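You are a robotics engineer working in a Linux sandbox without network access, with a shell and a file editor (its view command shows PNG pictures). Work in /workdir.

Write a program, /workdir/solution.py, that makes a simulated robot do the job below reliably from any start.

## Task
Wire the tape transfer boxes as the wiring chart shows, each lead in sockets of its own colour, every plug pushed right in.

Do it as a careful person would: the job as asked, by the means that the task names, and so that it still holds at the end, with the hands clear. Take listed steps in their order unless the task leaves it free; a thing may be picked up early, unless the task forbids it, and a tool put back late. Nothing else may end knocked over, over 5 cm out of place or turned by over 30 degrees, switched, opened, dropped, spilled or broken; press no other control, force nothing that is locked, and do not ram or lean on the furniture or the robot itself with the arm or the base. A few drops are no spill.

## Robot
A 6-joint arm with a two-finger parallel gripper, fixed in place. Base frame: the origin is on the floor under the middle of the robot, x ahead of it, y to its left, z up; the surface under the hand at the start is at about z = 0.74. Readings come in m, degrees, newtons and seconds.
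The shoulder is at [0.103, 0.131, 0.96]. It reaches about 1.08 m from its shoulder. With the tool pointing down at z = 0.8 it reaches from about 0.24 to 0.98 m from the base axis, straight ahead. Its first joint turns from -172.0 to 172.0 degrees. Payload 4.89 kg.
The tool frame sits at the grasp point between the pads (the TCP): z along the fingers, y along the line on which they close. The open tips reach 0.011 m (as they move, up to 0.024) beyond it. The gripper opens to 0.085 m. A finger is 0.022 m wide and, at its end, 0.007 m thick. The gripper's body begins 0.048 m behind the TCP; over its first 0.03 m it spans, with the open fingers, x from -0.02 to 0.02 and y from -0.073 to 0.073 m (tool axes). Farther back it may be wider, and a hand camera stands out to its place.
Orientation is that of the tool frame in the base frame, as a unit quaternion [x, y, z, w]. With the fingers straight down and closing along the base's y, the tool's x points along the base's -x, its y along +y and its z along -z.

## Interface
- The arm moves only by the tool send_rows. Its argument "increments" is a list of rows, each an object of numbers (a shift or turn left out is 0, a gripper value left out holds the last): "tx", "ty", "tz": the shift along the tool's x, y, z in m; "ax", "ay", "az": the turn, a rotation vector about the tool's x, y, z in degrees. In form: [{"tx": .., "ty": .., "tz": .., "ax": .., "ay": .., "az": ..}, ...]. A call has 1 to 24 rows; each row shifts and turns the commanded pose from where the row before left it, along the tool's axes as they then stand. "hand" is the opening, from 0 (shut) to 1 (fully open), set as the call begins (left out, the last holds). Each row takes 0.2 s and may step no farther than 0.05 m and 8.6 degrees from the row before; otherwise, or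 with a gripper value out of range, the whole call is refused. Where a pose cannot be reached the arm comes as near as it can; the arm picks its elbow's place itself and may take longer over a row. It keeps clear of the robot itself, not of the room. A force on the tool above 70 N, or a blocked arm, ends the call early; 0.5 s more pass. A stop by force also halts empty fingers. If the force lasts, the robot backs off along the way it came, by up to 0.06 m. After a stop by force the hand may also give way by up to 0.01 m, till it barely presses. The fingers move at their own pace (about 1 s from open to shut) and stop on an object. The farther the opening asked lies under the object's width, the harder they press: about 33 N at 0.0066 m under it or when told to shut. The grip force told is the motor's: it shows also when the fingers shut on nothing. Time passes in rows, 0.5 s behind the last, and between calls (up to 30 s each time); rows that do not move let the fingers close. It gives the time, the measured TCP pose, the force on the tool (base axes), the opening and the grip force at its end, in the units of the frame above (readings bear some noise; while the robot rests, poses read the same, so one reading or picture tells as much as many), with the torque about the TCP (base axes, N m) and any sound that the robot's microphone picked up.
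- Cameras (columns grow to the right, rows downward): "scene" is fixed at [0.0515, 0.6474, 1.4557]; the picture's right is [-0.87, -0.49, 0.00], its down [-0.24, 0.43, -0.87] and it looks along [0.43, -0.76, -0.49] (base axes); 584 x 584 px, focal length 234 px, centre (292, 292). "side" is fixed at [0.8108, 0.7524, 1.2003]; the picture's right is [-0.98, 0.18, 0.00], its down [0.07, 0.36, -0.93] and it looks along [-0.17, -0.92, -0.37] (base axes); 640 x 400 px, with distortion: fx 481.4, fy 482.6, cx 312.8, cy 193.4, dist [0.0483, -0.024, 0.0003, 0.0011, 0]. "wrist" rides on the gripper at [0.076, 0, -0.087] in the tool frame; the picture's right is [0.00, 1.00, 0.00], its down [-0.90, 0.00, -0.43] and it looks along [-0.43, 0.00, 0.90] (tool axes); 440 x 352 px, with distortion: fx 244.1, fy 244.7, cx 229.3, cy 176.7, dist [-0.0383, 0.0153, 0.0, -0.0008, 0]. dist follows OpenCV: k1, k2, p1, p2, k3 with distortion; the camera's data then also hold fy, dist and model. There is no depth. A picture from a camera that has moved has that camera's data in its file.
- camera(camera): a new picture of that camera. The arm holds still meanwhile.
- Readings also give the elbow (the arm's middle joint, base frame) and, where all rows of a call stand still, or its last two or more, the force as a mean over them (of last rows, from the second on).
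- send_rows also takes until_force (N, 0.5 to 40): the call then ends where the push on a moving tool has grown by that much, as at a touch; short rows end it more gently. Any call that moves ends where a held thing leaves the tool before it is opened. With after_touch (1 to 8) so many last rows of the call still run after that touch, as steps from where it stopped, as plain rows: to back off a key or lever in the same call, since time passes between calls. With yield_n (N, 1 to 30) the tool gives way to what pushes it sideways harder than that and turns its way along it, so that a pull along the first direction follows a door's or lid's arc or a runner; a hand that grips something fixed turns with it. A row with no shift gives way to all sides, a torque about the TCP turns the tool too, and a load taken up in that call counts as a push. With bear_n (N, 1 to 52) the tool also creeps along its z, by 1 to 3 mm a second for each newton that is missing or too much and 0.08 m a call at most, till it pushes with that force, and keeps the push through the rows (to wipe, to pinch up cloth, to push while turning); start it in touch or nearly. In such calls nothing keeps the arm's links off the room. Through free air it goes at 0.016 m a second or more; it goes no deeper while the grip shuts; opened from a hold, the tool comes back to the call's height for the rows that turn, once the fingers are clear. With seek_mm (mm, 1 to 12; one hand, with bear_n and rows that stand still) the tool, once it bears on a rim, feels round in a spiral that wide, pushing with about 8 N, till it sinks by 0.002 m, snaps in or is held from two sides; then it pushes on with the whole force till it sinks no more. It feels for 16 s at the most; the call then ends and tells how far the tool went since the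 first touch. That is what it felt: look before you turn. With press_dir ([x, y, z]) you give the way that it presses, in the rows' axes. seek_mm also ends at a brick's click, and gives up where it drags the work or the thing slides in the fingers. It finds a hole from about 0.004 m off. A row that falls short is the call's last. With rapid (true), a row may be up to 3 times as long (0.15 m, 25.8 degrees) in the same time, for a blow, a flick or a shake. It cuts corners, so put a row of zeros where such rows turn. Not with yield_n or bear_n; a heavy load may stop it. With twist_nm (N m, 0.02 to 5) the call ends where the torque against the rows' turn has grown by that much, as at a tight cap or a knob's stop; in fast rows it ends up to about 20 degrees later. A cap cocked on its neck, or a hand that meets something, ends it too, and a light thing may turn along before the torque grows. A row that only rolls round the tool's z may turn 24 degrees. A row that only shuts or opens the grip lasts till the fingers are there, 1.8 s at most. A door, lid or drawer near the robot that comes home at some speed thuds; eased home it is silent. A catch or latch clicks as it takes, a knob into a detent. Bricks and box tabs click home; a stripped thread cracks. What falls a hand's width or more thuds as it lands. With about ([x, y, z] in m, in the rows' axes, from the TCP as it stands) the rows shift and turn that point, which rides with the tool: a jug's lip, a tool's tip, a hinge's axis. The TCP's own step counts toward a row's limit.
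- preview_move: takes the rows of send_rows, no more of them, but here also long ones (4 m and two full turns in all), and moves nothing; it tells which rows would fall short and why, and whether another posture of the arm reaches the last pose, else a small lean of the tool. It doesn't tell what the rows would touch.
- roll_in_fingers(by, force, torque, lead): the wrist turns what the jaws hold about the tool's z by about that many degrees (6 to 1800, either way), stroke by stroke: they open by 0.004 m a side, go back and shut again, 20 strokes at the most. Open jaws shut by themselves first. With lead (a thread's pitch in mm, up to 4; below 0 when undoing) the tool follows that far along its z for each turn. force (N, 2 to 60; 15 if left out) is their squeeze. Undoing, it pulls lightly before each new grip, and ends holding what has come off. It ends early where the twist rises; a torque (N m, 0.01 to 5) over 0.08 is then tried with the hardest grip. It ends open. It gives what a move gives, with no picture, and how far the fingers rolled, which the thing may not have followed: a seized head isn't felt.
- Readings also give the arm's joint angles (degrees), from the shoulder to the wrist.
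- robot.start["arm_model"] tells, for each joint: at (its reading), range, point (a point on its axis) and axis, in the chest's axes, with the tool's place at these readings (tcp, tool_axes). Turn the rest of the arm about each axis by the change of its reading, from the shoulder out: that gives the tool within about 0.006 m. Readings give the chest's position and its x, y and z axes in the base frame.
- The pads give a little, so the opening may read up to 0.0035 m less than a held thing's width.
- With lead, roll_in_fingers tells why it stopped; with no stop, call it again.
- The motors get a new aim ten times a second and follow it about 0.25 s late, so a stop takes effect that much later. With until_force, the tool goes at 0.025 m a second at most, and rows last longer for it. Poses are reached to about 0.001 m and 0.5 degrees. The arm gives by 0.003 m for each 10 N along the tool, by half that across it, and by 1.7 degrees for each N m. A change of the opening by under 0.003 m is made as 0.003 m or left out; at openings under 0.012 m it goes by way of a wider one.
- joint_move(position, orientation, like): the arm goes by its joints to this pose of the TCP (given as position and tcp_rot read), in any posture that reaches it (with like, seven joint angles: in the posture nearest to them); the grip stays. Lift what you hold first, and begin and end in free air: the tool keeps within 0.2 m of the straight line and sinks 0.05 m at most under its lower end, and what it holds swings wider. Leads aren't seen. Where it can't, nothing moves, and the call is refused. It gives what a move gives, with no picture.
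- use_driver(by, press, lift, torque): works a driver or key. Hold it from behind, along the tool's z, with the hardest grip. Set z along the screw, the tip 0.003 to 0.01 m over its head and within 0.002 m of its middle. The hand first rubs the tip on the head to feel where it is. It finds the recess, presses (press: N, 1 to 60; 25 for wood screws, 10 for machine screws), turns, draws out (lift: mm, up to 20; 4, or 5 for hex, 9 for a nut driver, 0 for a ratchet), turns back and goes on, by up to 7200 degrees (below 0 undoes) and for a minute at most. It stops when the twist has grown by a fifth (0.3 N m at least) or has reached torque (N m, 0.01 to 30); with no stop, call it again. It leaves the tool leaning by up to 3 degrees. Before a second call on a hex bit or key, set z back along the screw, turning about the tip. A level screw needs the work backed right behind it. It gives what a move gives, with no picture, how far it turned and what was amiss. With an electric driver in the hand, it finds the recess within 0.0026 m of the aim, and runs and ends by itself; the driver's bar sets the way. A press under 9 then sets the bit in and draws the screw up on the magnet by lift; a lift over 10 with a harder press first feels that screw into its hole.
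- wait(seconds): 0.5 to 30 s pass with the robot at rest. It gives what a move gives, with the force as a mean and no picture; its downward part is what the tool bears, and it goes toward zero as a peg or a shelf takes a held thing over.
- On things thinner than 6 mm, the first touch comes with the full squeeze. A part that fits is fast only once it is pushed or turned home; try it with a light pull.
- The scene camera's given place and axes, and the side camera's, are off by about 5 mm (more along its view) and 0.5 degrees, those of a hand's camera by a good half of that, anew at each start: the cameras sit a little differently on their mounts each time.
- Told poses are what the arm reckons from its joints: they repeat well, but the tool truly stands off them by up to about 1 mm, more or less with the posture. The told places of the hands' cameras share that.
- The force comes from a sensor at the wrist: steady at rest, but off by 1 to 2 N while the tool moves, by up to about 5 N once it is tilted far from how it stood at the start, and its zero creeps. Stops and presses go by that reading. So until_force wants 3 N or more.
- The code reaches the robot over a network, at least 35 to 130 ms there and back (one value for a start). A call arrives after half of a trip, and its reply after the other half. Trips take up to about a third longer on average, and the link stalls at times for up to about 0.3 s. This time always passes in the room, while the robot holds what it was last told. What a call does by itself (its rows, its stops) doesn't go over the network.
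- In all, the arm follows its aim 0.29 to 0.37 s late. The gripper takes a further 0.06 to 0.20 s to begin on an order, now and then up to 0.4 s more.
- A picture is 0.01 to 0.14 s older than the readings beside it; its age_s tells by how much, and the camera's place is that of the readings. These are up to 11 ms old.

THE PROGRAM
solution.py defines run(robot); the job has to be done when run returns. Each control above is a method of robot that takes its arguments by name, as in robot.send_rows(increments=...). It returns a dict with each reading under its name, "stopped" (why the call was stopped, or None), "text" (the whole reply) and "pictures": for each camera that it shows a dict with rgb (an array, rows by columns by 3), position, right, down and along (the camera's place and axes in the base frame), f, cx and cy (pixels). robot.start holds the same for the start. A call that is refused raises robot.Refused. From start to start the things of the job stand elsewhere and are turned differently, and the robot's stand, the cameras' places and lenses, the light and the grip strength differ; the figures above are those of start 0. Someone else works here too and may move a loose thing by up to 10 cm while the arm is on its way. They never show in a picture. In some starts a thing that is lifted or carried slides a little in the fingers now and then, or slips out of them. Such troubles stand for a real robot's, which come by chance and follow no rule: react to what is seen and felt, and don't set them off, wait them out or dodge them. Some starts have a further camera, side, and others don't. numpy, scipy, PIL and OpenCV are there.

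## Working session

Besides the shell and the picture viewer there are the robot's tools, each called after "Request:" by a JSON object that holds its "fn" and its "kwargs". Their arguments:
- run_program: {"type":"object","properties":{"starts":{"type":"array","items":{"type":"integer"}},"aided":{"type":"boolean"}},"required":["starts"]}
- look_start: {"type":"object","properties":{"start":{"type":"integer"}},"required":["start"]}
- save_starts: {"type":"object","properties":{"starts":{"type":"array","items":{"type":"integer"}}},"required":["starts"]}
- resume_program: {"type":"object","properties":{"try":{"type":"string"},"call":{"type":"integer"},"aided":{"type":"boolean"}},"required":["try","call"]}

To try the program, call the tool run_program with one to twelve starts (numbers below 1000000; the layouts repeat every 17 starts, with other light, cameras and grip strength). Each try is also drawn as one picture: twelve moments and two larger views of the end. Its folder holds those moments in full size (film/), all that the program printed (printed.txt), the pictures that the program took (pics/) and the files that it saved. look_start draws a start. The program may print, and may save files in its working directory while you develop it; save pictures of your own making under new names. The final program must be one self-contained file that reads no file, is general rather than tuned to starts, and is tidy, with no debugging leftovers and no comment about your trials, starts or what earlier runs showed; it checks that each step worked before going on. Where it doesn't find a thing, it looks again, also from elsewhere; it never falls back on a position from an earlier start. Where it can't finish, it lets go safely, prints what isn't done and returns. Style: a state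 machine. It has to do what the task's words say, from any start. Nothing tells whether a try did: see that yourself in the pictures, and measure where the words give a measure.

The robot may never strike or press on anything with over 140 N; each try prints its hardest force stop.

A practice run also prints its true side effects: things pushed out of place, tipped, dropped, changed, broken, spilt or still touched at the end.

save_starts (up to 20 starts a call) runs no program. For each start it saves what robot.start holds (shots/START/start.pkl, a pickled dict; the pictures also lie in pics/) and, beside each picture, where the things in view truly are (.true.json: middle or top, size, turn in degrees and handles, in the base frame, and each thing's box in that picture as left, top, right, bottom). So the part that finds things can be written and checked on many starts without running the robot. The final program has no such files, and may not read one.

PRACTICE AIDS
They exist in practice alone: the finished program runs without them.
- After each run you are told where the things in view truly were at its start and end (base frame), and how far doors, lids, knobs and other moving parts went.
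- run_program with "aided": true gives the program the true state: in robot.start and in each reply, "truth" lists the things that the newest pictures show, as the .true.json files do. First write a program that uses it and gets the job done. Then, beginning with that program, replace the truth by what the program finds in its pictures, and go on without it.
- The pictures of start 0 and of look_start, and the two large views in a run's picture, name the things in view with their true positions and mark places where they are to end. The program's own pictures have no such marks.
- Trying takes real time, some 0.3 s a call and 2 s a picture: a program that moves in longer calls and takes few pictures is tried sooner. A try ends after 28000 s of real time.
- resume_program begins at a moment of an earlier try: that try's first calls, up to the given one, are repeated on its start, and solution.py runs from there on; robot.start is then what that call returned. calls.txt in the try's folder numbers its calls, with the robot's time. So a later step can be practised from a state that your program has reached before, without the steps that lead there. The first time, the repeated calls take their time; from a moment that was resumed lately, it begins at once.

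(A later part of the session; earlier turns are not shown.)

View /workdir/v/s0.png

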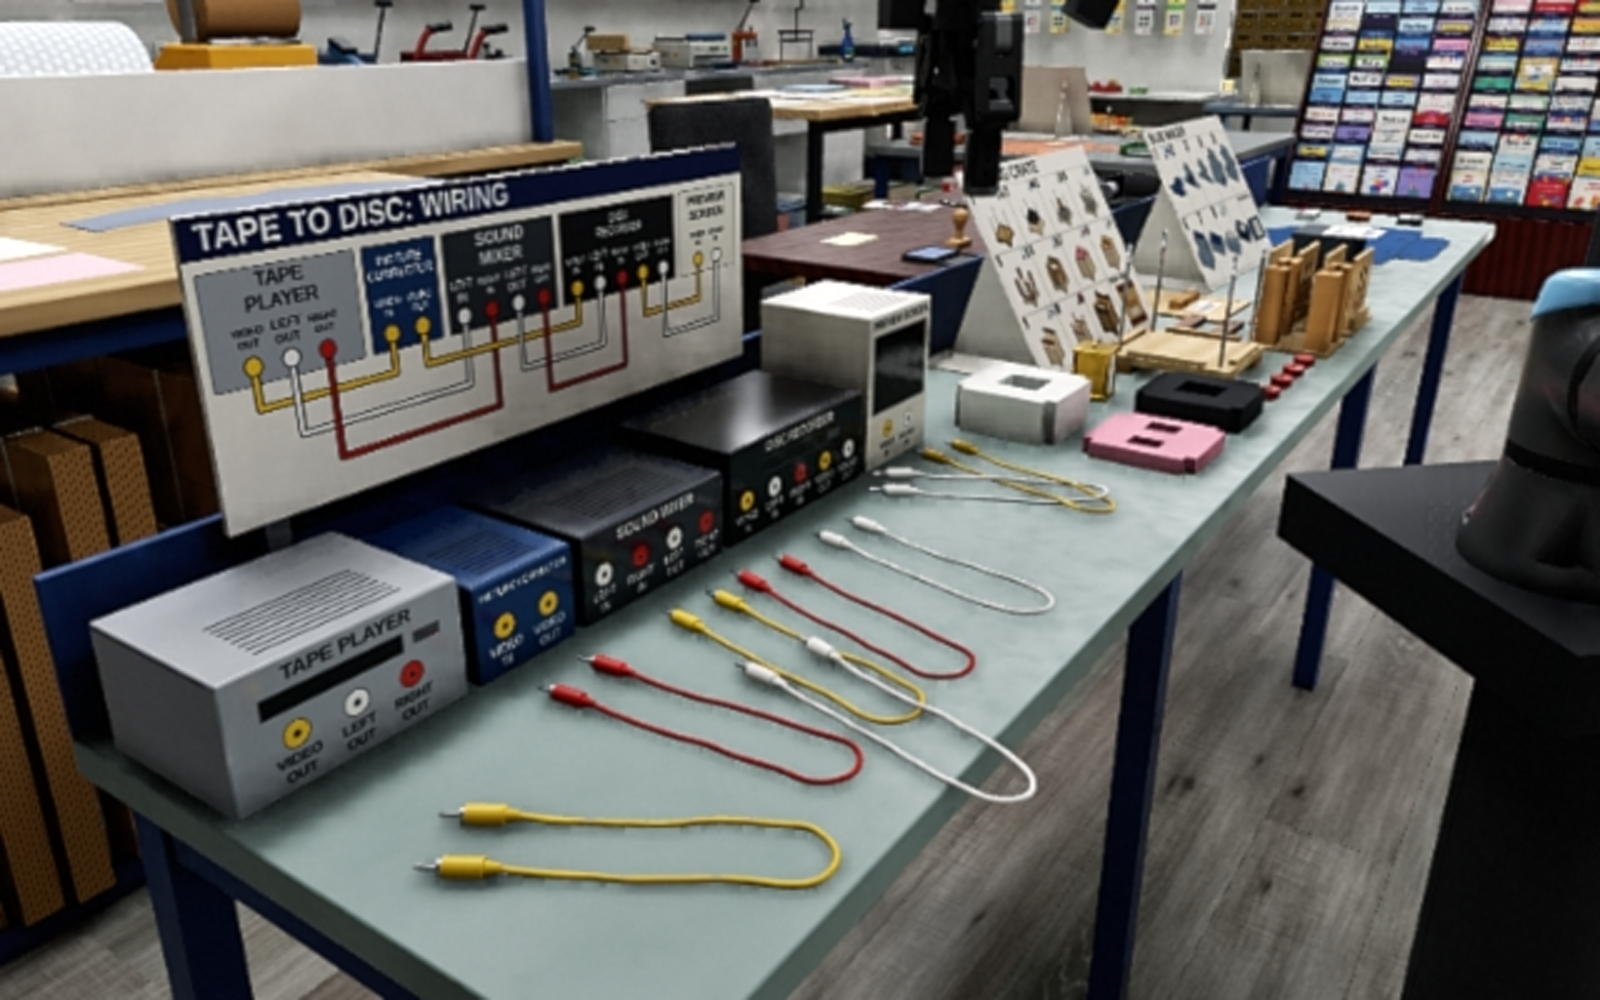

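View /workdir/v/side0.png

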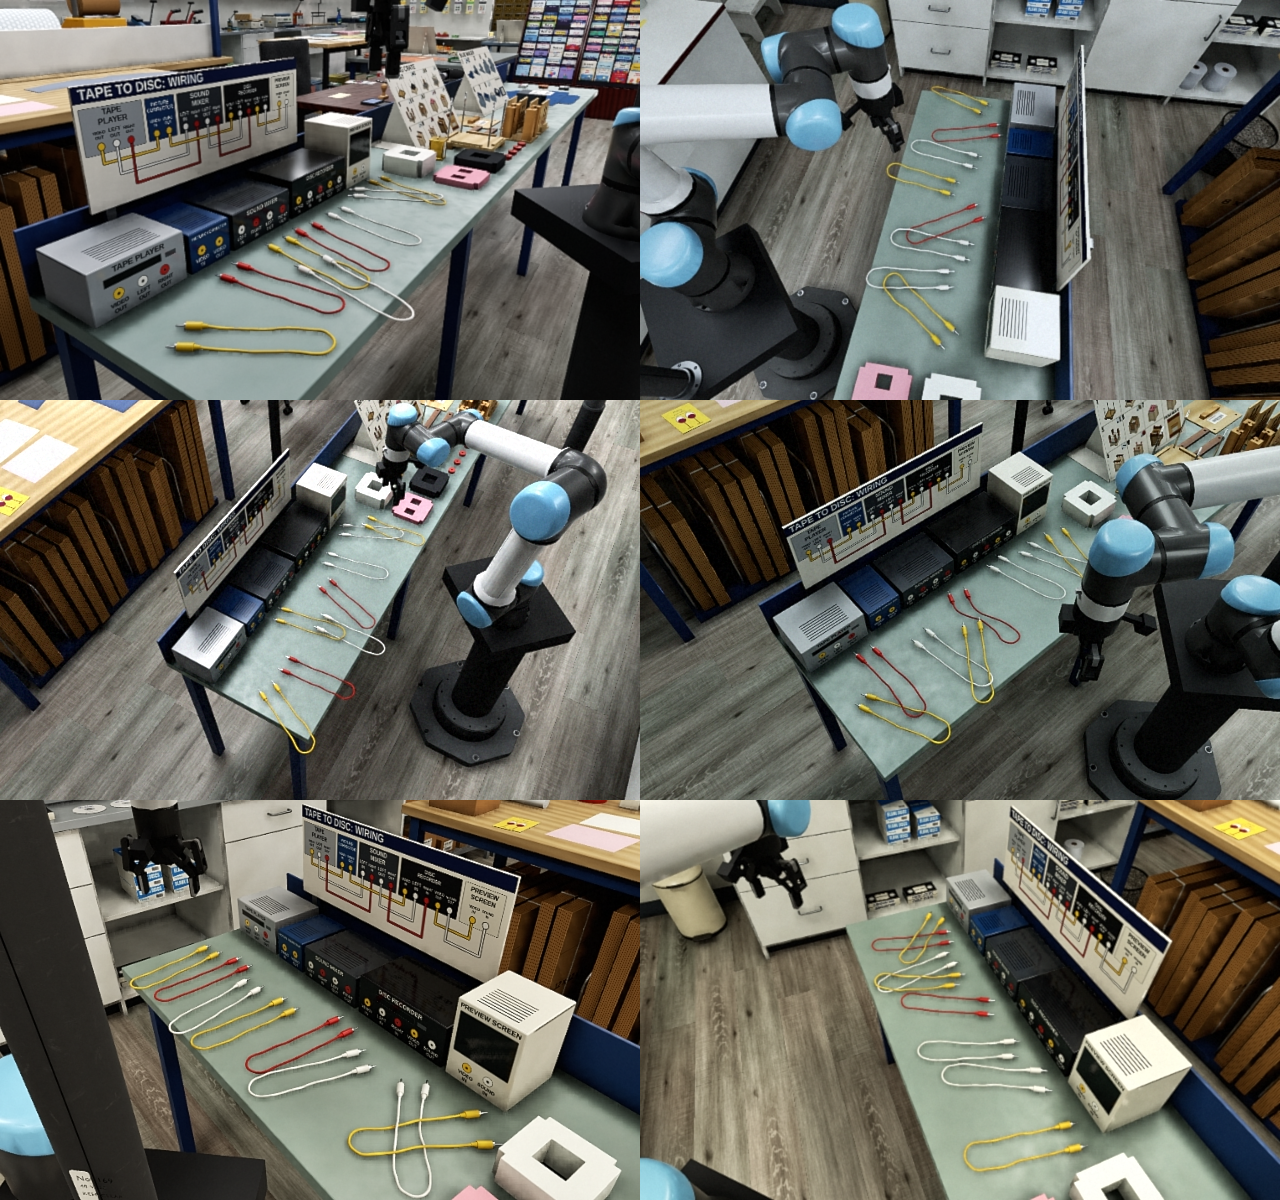

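View /workdir/v/wr0.png

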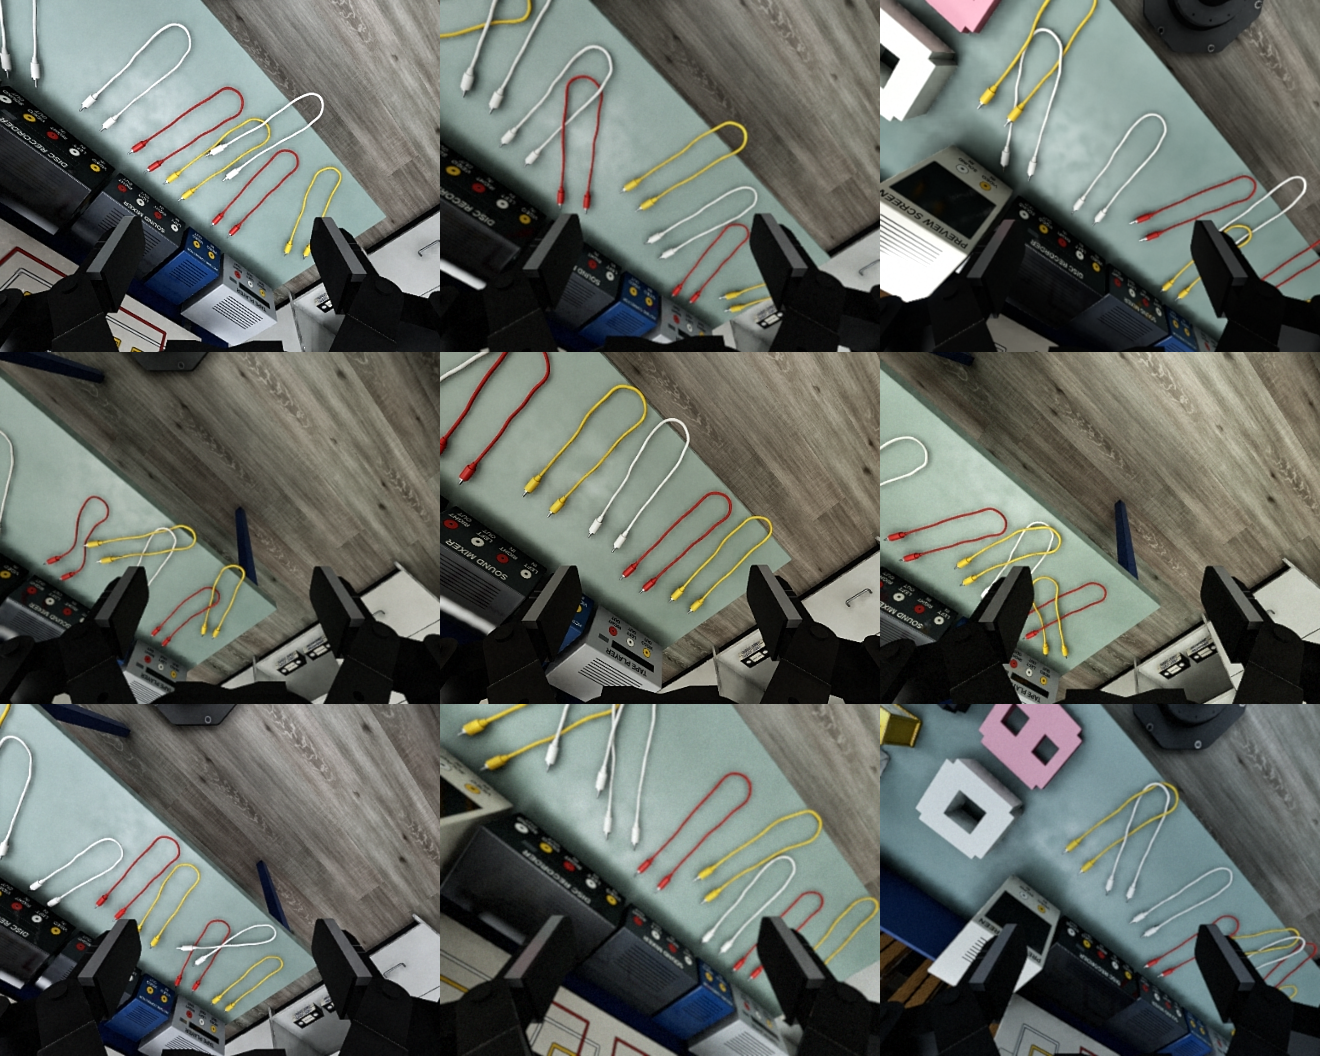

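View /workdir/v/side1.png

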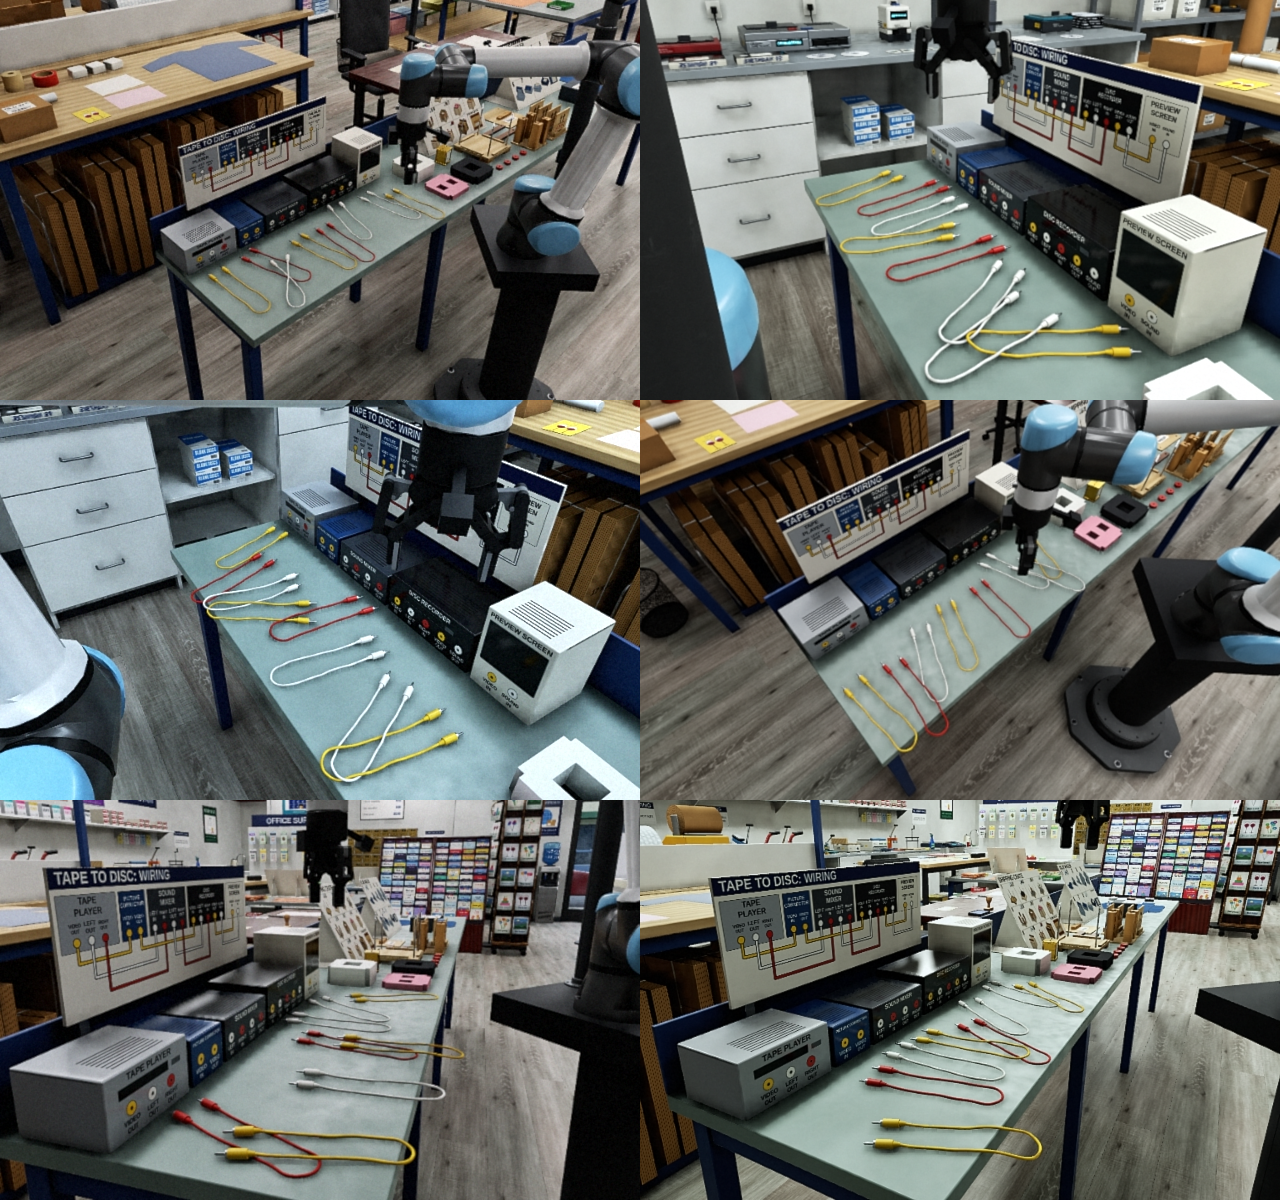

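View /workdir/v/side2.png

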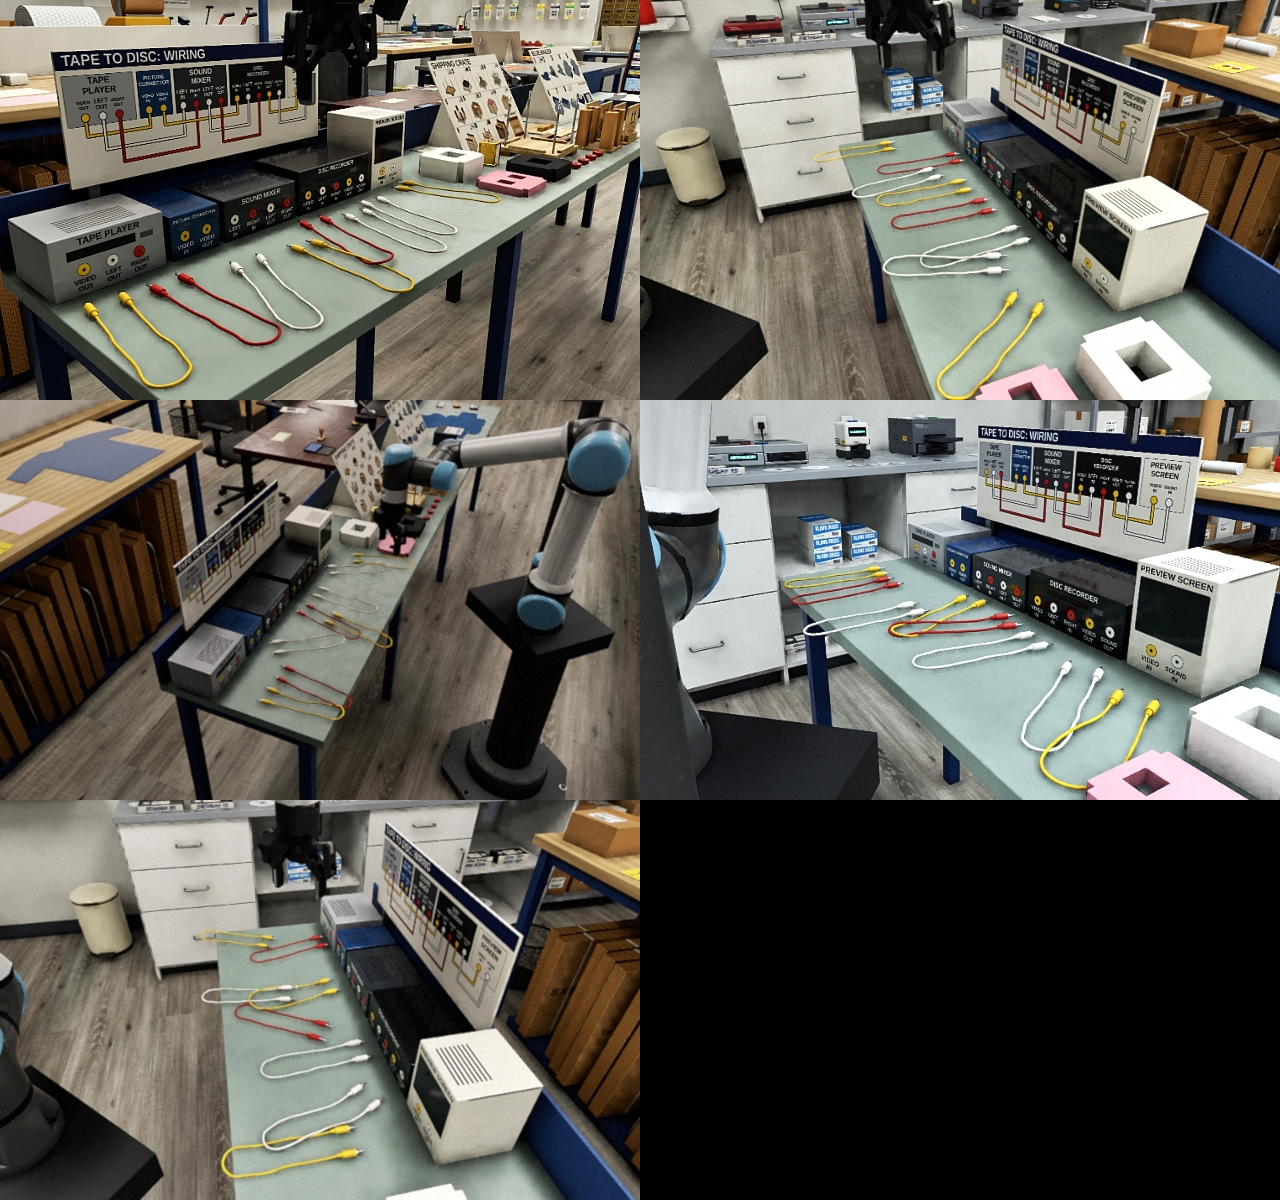

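View /workdir/v/wr1.png

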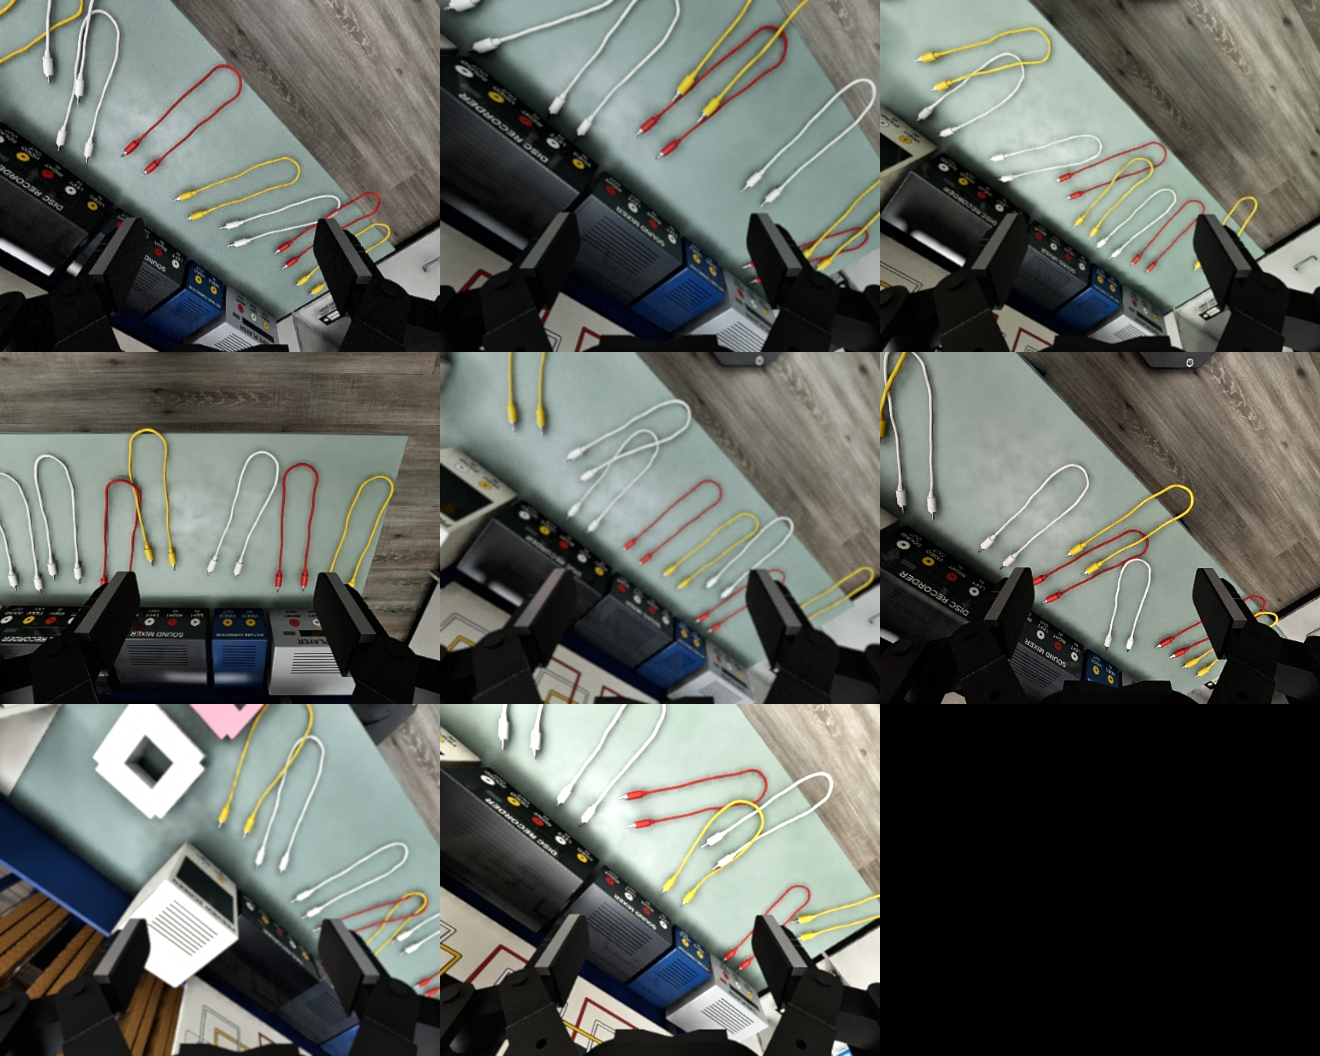

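```bash
cd /workdir; python3 -c "
import json,glob
for i in range(17):
    T={}
    for f in glob.glob(f'shots/{i}/pics/*.true.json'):
        for t in json.load(open(f))['things']:
            T[(t['name'],tuple(t['centre']))]=t
    from collections import Counter
    print(i,dict(Counter(k[0] for k in T)))
    if i<3:
        for k,t in sorted(T.items(),key=lambda kt:-kt[0][1][1]):
            if 'lead' not in k[0]: print('   ',k,t.get('yaw'),t.get('tilt'))
"
```

```text
0 {'yellow lead': 2, 'yellow plug': 4, 'white lead': 2, 'white plug': 4, 'red lead': 2, 'red plug': 2}
    ('yellow plug', (0.895, 0.16, 0.746)) -102.0 90
    ('yellow plug', (0.885, 0.113, 0.746)) -102.0 90
    ('red plug', (0.833, -0.017, 0.746)) -128.0 90
    ('white plug', (0.692, -0.023, 0.746)) -141.0 90
    ('white plug', (0.641, -0.053, 0.746)) -150.0 89
    ('red plug', (0.804, -0.054, 0.746)) -128.0 90
    ('yellow plug', (0.739, -0.117, 0.746)) -142.0 90
    ('yellow plug', (0.701, -0.145, 0.746)) -143.0 90
    ('white plug', (0.589, -0.252, 0.746)) -143.0 90
    ('white plug', (0.55, -0.281, 0.746)) -143.0 90
1 {'yellow lead': 2, 'yellow plug': 4, 'white lead': 2, 'white plug': 4, 'red lead': 2, 'red plug': 2}
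    ('yellow plug', (1.017, 0.134, 0.746)) -160.0 89
    ('yellow plug', (0.972, 0.117, 0.746)) -160.0 90
    ('red plug', (0.978, 0.036, 0.746)) -120.0 90
    ('red plug', (0.954, -0.006, 0.746)) -120.0 90
    ('white plug', (0.844, -0.026, 0.746)) -146.0 90
    ('white plug', (0.804, -0.054, 0.746)) -146.0 90
    ('yellow plug', (0.726, -0.066, 0.746)) -145.0 90
    ('yellow plug', (0.686, -0.093, 0.746)) -146.0 90
    ('white plug', (0.633, -0.258, 0.746)) -138.0 90
    ('white plug', (0.596, -0.289, 0.746)) -139.0 90
2 {'yellow lead': 2, 'yellow plug': 4, 'white lead': 2, 'white plug': 4, 'red lead': 2, 'red plug': 2}
    ('yellow plug', (0.86, 0.059, 0.746)) -161.0 90
    ('yellow plug', (0.814, 0.043, 0.746)) -161.0 90
    ('red plug', (0.777, -0.001, 0.746)) -131.0 90
    ('red plug', (0.745, -0.037, 0.746)) -131.0 90
    ('white plug', (0.631, -0.121, 0.746)) -133.0 90
    ('white plug', (0.595, -0.16, 0.746)) -134.0 90
    ('yellow plug', (0.75, -0.186, 0.746)) -124.0 90
    ('yellow plug', (0.723, -0.226, 0.746)) -124.0 90
    ('white plug', (0.532, -0.377, 0.746)) -125.0 90
    ('white plug', (0.505, -0.416, 0.746)) -125.0 90
3 {'yellow lead': 2, 'yellow plug': 4, 'white lead': 2, 'white plug': 4, 'red lead': 2, 'red plug': 2}
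4 {'yellow lead': 2, 'yellow plug': 4, 'white lead': 2, 'white plug': 4, 'red lead': 2, 'red plug': 2}
5 {'yellow lead': 2, 'yellow plug': 4, 'white lead': 2, 'white plug': 4, 'red lead': 2, 'red plug': 2}
6 {'yellow lead': 2, 'yellow plug': 4, 'white lead': 2, 'white plug': 4, 'red lead': 2, 'red plug': 2}
7 {'yellow lead': 2, 'yellow plug': 4, 'white lead': 2, 'white plug': 4, 'red lead': 2, 'red plug': 2}
8 {'yellow lead': 2, 'yellow plug': 4, 'white lead': 2, 'white plug': 4, 'red lead': 2, 'red plug': 2}
9 {'yellow lead': 2, 'yellow plug': 4, 'white lead': 2, 'white plug': 4, 'red lead': 2, 'red plug': 2}
10 {'yellow lead': 2, 'yellow plug': 4, 'white lead': 2, 'white plug': 4, 'red lead': 2, 'red plug': 2}
11 {'yellow lead': 2, 'yellow plug': 4, 'white lead': 2, 'white plug': 4, 'red lead': 2, 'red plug': 2}
12 {'yellow lead': 2, 'yellow plug': 4, 'white lead': 2, 'white plug': 4, 'red lead': 2, 'red plug': 2}
13 {'yellow lead': 2, 'yellow plug': 4, 'white lead': 2, 'white plug': 4, 'red lead': 2, 'red plug': 2}
14 {'yellow lead': 2, 'yellow plug': 4, 'white lead': 2, 'white plug': 4, 'red lead': 2, 'red plug': 2}
15 {'yellow lead': 2, 'yellow plug': 4, 'white lead': 2, 'white plug': 4, 'red lead': 2, 'red plug': 2}
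16 {'yellow lead': 2, 'yellow plug': 4, 'white lead': 2, 'white plug': 4, 'red lead': 2, 'red plug': 2}
```

```bash
cd /workdir; mkdir -p dev; cat > dev/geo.py <<'EOF'
import numpy as np, cv2, pickle, json
def cam(p):
    R=np.array([p['right'],p['down'],p['along']],float)
    u,_,vt=np.linalg.svd(R); R=u@vt
    K=np.array([[p['f'],0,p['cx']],[0,p.get('fy',p['f']),p['cy']],[0,0,1.]])
    return R,np.array(p['position'],float),K,np.array(p.get('dist',[0]*5),float)
def rays(p,uv):
    R,c,K,d=cam(p)
    n=cv2.undistortPoints(np.array(uv,float).reshape(-1,1,2),K,d).reshape(-1,2)
    r=np.c_[n,np.ones(len(n))]@R
    return c,r/np.linalg.norm(r,axis=1)[:,None]
def onz(p,uv,z):
    c,r=rays(p,uv); return c+r*((z-c[2])/r[:,2])[:,None]
def proj(p,X):
    R,c,K,d=cam(p)
    Y=(np.array(X,float).reshape(-1,3)-c)@R.T
    return cv2.projectPoints(Y,np.zeros(3),np.zeros(3),K,d)[0].reshape(-1,2)
def tri(ps,uvs):
    A=np.zeros((3,3));b=np.zeros(3)
    for p,uv in zip(ps,uvs):
        c,r=rays(p,[uv]); M=np.eye(3)-np.outer(r[0],r[0]); A+=M;b+=M@c
    return np.linalg.solve(A,b)
def start(i): return pickle.load(open(f'/workdir/shots/{i}/start.pkl','rb'))
def load(f):
    p=json.load(open(f[:-4]+'.json')); p['rgb']=cv2.imread(f)[:,:,::-1].copy(); return p
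EOF
cd dev; python3 -c "
from geo import *
s=start(0); w=s['pictures']['wrist']; sd=s['pictures']['side']
e=onz(w,[(192,0),(385,218),(288,283)],0.74); print(e, np.degrees(np.arctan2(*(e[1]-e[0])[1::-1])))
print(tri([w,sd],[(95,168),(747/2.5,500/2.5)]))
print(tri([w,sd],[(7,101),(849/2.5,447/2.5)]))
print(tri([w,sd],[(276,292),(297/2.5,733/2.5)]))
s=start(12); w=s['pictures']['wrist']; sd=s['pictures']['side']
print(onz(w,[(0,82),(408,84),(367,235)],0.74))
"
```

```text
[[ 0.39690359 -0.08211972  0.74      ]
 [ 0.80224182  0.32767915  0.74      ]
 [ 1.00524303  0.12788387  0.74      ]] 45.31353444187621
[ 0.65803851 -0.2721357   0.77896462]
[ 0.53526207 -0.38631413  0.7832989 ]
[0.98269932 0.08514117 0.7904376 ]
[[ 0.47913553 -0.11732042  0.74      ]
 [ 0.48314729  0.4995059   0.74      ]
 [ 0.76813284  0.50588011  0.74      ]]
```

```bash
cd /workdir; cat > dev/mot.py <<'EOF'
import numpy as np, pickle, os, time
from scipy.spatial.transform import Rotation as Rot
def toolR(yaw,tilt=0.,roll=0.):
    f=np.array([np.cos(np.radians(yaw)),np.sin(np.radians(yaw)),0]); up=np.array([0,0,1.]); l=np.cross(up,f)
    t=np.radians(tilt)
    z=-up*np.cos(t)+f*np.sin(t); x=np.cross(l,z)
    R=np.c_[x,l,z]
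    return Rot.from_rotvec(f*np.radians(roll)).as_matrix()@R
class Arm:
    def __init__(s,robot):
        s.r=robot; s.last=robot.start; s.n=0; s.log=[]
    @property
    def p(s): return np.array(s.last['position'])
    @property
    def R(s): return Rot.from_quat(s.last['tcp_rot']).as_matrix()
    def rows(s,p,R,step=0.04,ang=7.):
        p0,R0=s.p,s.R
        rv=Rot.from_matrix(R0.T@R).as_rotvec()
        n=max(1,int(np.ceil(max(np.linalg.norm(p-p0)/step,np.degrees(np.linalg.norm(rv))/ang))))
        out=[]
        for i in range(n):
            Ri=R0@Rot.from_rotvec(rv*i/n).as_matrix()
            t=Ri.T@(p-p0)/n; a=np.degrees(rv)/n
            out.append(dict(tx=t[0],ty=t[1],tz=t[2],ax=a[0],ay=a[1],az=a[2]))
        return [{k:float(v) for k,v in r.items()} for r in out]
    def go(s,p,R=None,step=0.04,ang=7.,still=0,**kw):
        p=np.array(p,float); R=s.R if R is None else R
        rows=s.rows(p,R,step,ang)+[{}]*still
        t0=time.time()
        for i in range(0,len(rows),24):
            s.last=s.r.send_rows(increments=rows[i:i+24],**kw)
            if s.last['stopped']: break
        L=s.last
        print('go err',np.round((s.p-p)*1000,1),np.round(np.degrees(Rot.from_matrix(R.T@s.R).as_rotvec()),2),'F',L['contact_force'],'T',L['wrist_torque'],'op',L['opening'],L['finger_force'],'stop',L['stopped'],'t',L['time'],'pics',list(L.get('pictures',{})),'real %.1f'%(time.time()-t0))
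        return L
    def hand(s,h,n=1):
        s.last=s.r.send_rows(increments=[{}]*n,hand=h); L=s.last
        print('hand',h,L['opening'],L['finger_force'],L['contact_force'],L['time'])
        return L
    def pic(s,name,camera='wrist'):
        t0=time.time()
        L=s.r.camera(camera=camera)
        p=dict(L['pictures'][camera]); p['tcp']=s.p; p['R']=s.R; p['opening']=s.last['opening']
        pickle.dump(p,open(f'{name}.pkl','wb'))
        print('pic',name,'real %.1f'%(time.time()-t0), [k for k in L])
        return p
EOF
cat dev/mot.py > solution.py; cat >> solution.py <<'EOF'
def run(robot):
    print(os.getcwd(), os.path.exists('/workdir/dev/mot.py'), os.cpu_count())
    a=Arm(robot)
    yaw=-44.7
    f=np.array([np.cos(np.radians(yaw)),np.sin(np.radians(yaw)),0]); l=np.array([-f[1],f[0],0]); up=np.array([0,0,1.])
    o=np.array([0.658,-0.272,0.74])
    def W(x,y,z): return o+f*x+l*y+up*z
    a.go(W(-0.15,0.1,0.30),toolR(yaw,0))
    print(a.last['text'])
    a.pic('a0')
    a.go(W(-0.15,0.1,0.22),toolR(yaw,50)); a.pic('a1')
    for i,y in enumerate([0.45,0.25,0.05,-0.15]):
        a.go(W(-0.10,y,0.10),toolR(yaw,25)); a.pic(f'b{i}')
    a.hand(0.14,6); a.pic('c0')
    a.hand(0.0,6); a.pic('c1')
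    a.hand(0.35,6); a.pic('c2')
    a.pic('c3','side'); a.pic('c4','scene')
EOF
```

```text
(no output)
```

Request:
{"fn": "run_program", "kwargs": {"starts": [0], "aided": true}}

```text
start 0: the program ran to its end; ended at 21 s after 20 calls; force stops 0; side effects: none; picture: runs/002_start0/film.png
truly, at the start (base frame, m): yellow lead middle [0.767, 0.162, 0.742]; yellow plug middle [0.895, 0.16, 0.746], turned -102.0 degrees; yellow plug middle [0.885, 0.113, 0.746], turned -102.0 degrees; white lead middle [0.597, 0.066, 0.743]; white plug middle [0.692, -0.023, 0.746], turned -141.0 degrees; white plug middle [0.641, -0.053, 0.746], turned -150.0 degrees; red lead middle [0.72, 0.042, 0.742]; red plug middle [0.833, -0.017, 0.746], turned -128.0 degrees; red plug middle [0.804, -0.054, 0.746], turned -128.0 degrees; yellow lead middle [0.645, -0.03, 0.742]; yellow plug middle [0.739, -0.117, 0.746], turned -142.0 degrees; yellow plug middle [0.701, -0.145, 0.746], turned -143.0 degrees; white lead middle [0.494, -0.166, 0.742]; white plug middle [0.589, -0.252, 0.746], turned -143.0 degrees; white plug middle [0.55, -0.281, 0.746], turned -143.0 degrees; red lead middle [0.588, -0.086, 0.742]
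truly, at the end (base frame, m): yellow lead middle [0.767, 0.162, 0.742]; yellow plug middle [0.895, 0.16, 0.746], turned -102.0 degrees; yellow plug middle [0.885, 0.113, 0.746], turned -102.0 degrees; white lead middle [0.597, 0.066, 0.743]; white plug middle [0.692, -0.023, 0.746], turned -141.0 degrees; white plug middle [0.641, -0.053, 0.746], turned -150.0 degrees; red lead middle [0.72, 0.042, 0.742]; red plug middle [0.833, -0.017, 0.746], turned -128.0 degrees; red plug middle [0.804, -0.054, 0.746], turned -128.0 degrees; yellow lead middle [0.645, -0.03, 0.742]; yellow plug middle [0.739, -0.117, 0.746], turned -142.0 degrees; yellow plug middle [0.701, -0.145, 0.746], turned -143.0 degrees; white lead middle [0.494, -0.166, 0.742]; white plug middle [0.589, -0.252, 0.746], turned -143.0 degrees; white plug middle [0.55, -0.281, 0.746], turned -143.0 degrees; red lead middle [0.588, -0.086, 0.742]
/workdir/runs/002_start0 True 2
go err [0.5 0.1 0.1] [0.26 0.02 0.07] F [-0.6, 0.1, 0.0] T [-0.03, -0.09, 0.01] op 0.0851 0.0 stop None t 2.1 pics [] real 1.0
time: 2.1
position: [0.6222, -0.0953, 1.0401]
tcp_rot: [0.381, 0.925, -0.002, -0.001]
contact_force: [-0.6, 0.1, 0.0]
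wrist_torque: [-0.03, -0.09, 0.01]
opening: 0.0851
finger_force: 0.0
joint angles: [-23.1, 10.1, 0.0, 94.0, 104.1, 90.3, 21.7]
elbow: [0.1319, -0.0231, 1.3779]
joints allow a turn about the tool's z of: [150.0, -190.0]
chest position: [-0.0001, -0.0003, 0.9601]
chest axes: [[1.0, 0.0, 0.0], [0.0, 1.0, 0.0], [0.0, 0.0, 1.0]]
pic a0 real 0.4 ['stopped', 'text', 'taken', 'truth', 'pictures']
go err [ 0.4  0.5 -0.3] [-0.17  0.17 -0.03] F [0.0, -2.1, -0.1] T [0.19, 0.03, 0.21] op 0.0851 0.0 stop None t 4.5 pics [] real 1.0
pic a1 real 0.5 ['stopped', 'text', 'taken', 'truth', 'pictures']
go err [ 0.2 -0.1  1.4] [ 0.04 -0.22  0.22] F [-0.4, -1.3, -0.1] T [0.16, -0.06, 0.09] op 0.0851 0.1 stop None t 7.2 pics [] real 1.2
pic b0 real 0.5 ['stopped', 'text', 'taken', 'truth', 'pictures']
go err [ 0.1 -0.5 -0.6] [-0.03  0.03 -0.02] F [-0.2, -1.1, -0.3] T [0.13, 0.0, 0.07] op 0.0851 0.1 stop None t 9.2 pics [] real 0.9
pic b1 real 0.3 ['stopped', 'text', 'taken', 'truth', 'pictures']
go err [ 0.8 -0.2  0.2] [-0.18 -0.03  0.01] F [-0.3, -1.4, -0.7] T [0.14, -0.03, 0.08] op 0.0851 0.1 stop None t 10.9 pics [] real 0.8
pic b2 real 0.4 ['stopped', 'text', 'taken', 'truth', 'pictures']
go err [ 0.2 -0.8  0.3] [-0.18 -0.03  0.01] F [-0.5, -1.1, -0.5] T [0.12, -0.06, 0.08] op 0.0851 0.1 stop None t 12.9 pics [] real 0.9
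pic b3 real 0.5 ['stopped', 'text', 'taken', 'truth', 'pictures']
hand 0.14 0.0124 0.1 [-0.8, -0.7, -0.2] 15.8
pic c0 real 0.4 ['stopped', 'text', 'taken', 'truth', 'pictures']
hand 0.0 0.0 23.5 [-0.4, -0.6, -0.2] 18.2
pic c1 real 0.5 ['stopped', 'text', 'taken', 'truth', 'pictures']
hand 0.35 0.0299 0.0 [-0.5, -0.8, -0.4] 20.5
pic c2 real 0.4 ['stopped', 'text', 'taken', 'truth', 'pictures']
pic c3 real 0.5 ['stopped', 'text', 'taken', 'truth', 'pictures']
pic c4 real 0.4 ['stopped', 'text', 'taken', 'truth', 'pictures']
```

```bash
cd /workdir; ls runs/002_start0 runs/002_start0/*/; cat runs/002_start0/calls.txt; cat > dev/mont.py <<'EOF'
import sys,pickle,cv2,numpy as np
def rd(f):
    if f.endswith('.pkl'): return pickle.load(open(f,'rb'))['rgb'][:,:,::-1].copy()
    return cv2.imread(f)
def mont(ims,cols,sc,names=None):
    ims=[cv2.resize(i,None,fx=sc,fy=sc,interpolation=cv2.INTER_CUBIC if sc>=1 else cv2.INTER_AREA) for i in ims]
    h=max(i.shape[0] for i in ims); w=max(i.shape[1] for i in ims)
    rows=-(-len(ims)//cols); out=np.zeros((rows*h,cols*w,3),np.uint8)
    for k,i in enumerate(ims):
        if names: cv2.putText(i,names[k],(3,14),0,0.5,(255,0,255),1)
        out[k//cols*h:k//cols*h+i.shape[0],k%cols*w:k%cols*w+i.shape[1]]=i
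    return out
if __name__=='__main__':
    out,cols,sc=sys.argv[1],int(sys.argv[2]),float(sys.argv[3]); fs=sys.argv[4:]
    cv2.imwrite(out,mont([rd(f) for f in fs],cols,sc,[f.split('/')[-1][:-4] for f in fs]))
EOF
R=runs/002_start0; python3 dev/mont.py v/m.png 2 1.8 $R/a0.pkl $R/a1.pkl $R/b0.pkl $R/b1.pkl;  python3 dev/mont.py v/m2.png 2 1.8 $R/b3.pkl $R/c0.pkl $R/c1.pkl $R/c2.pkl
```

```text
runs/002_start0:
a0.pkl
a1.pkl
b0.pkl
b1.pkl
b2.pkl
b3.pkl
c0.pkl
c1.pkl
c2.pkl
c3.pkl
c4.pkl
calls.txt
film
film.png
pics
printed.txt
solution.py

runs/002_start0/film/:
00_0s.png
01_0s.png
02_7s.png
03_7s.png
04_13s.png
05_13s.png
06_18s.png
07_18s.png
08_21s.png
09_21s.png
10_21s.png
11_21s.png

runs/002_start0/pics/:
000_scene.json
000_scene.png
000_side.json
000_side.png
000_wrist.json
000_wrist.png
002_wrist.json
002_wrist.png
004_wrist.json
004_wrist.png
007_wrist.json
007_wrist.png
009_wrist.json
009_wrist.png
011_wrist.json
011_wrist.png
014_wrist.json
014_wrist.png
016_wrist.json
016_wrist.png
019_wrist.json
019_wrist.png
021_wrist.json
021_wrist.png
022_side.json
022_side.png
023_scene.json
023_scene.png
1 2.1 s send_rows
2 2.1 s camera
3 4.5 s send_rows
4 4.5 s camera
5 7.2 s send_rows
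6 7.3 s camera
7 9.2 s send_rows
8 9.2 s camera
9 10.9 s send_rows
10 11.0 s camera
11 12.9 s send_rows
12 12.9 s camera
13 15.8 s send_rows
14 15.9 s camera
15 18.2 s send_rows
16 18.2 s camera
17 20.5 s send_rows
18 20.6 s camera
19 20.6 s camera
20 20.7 s camera
```

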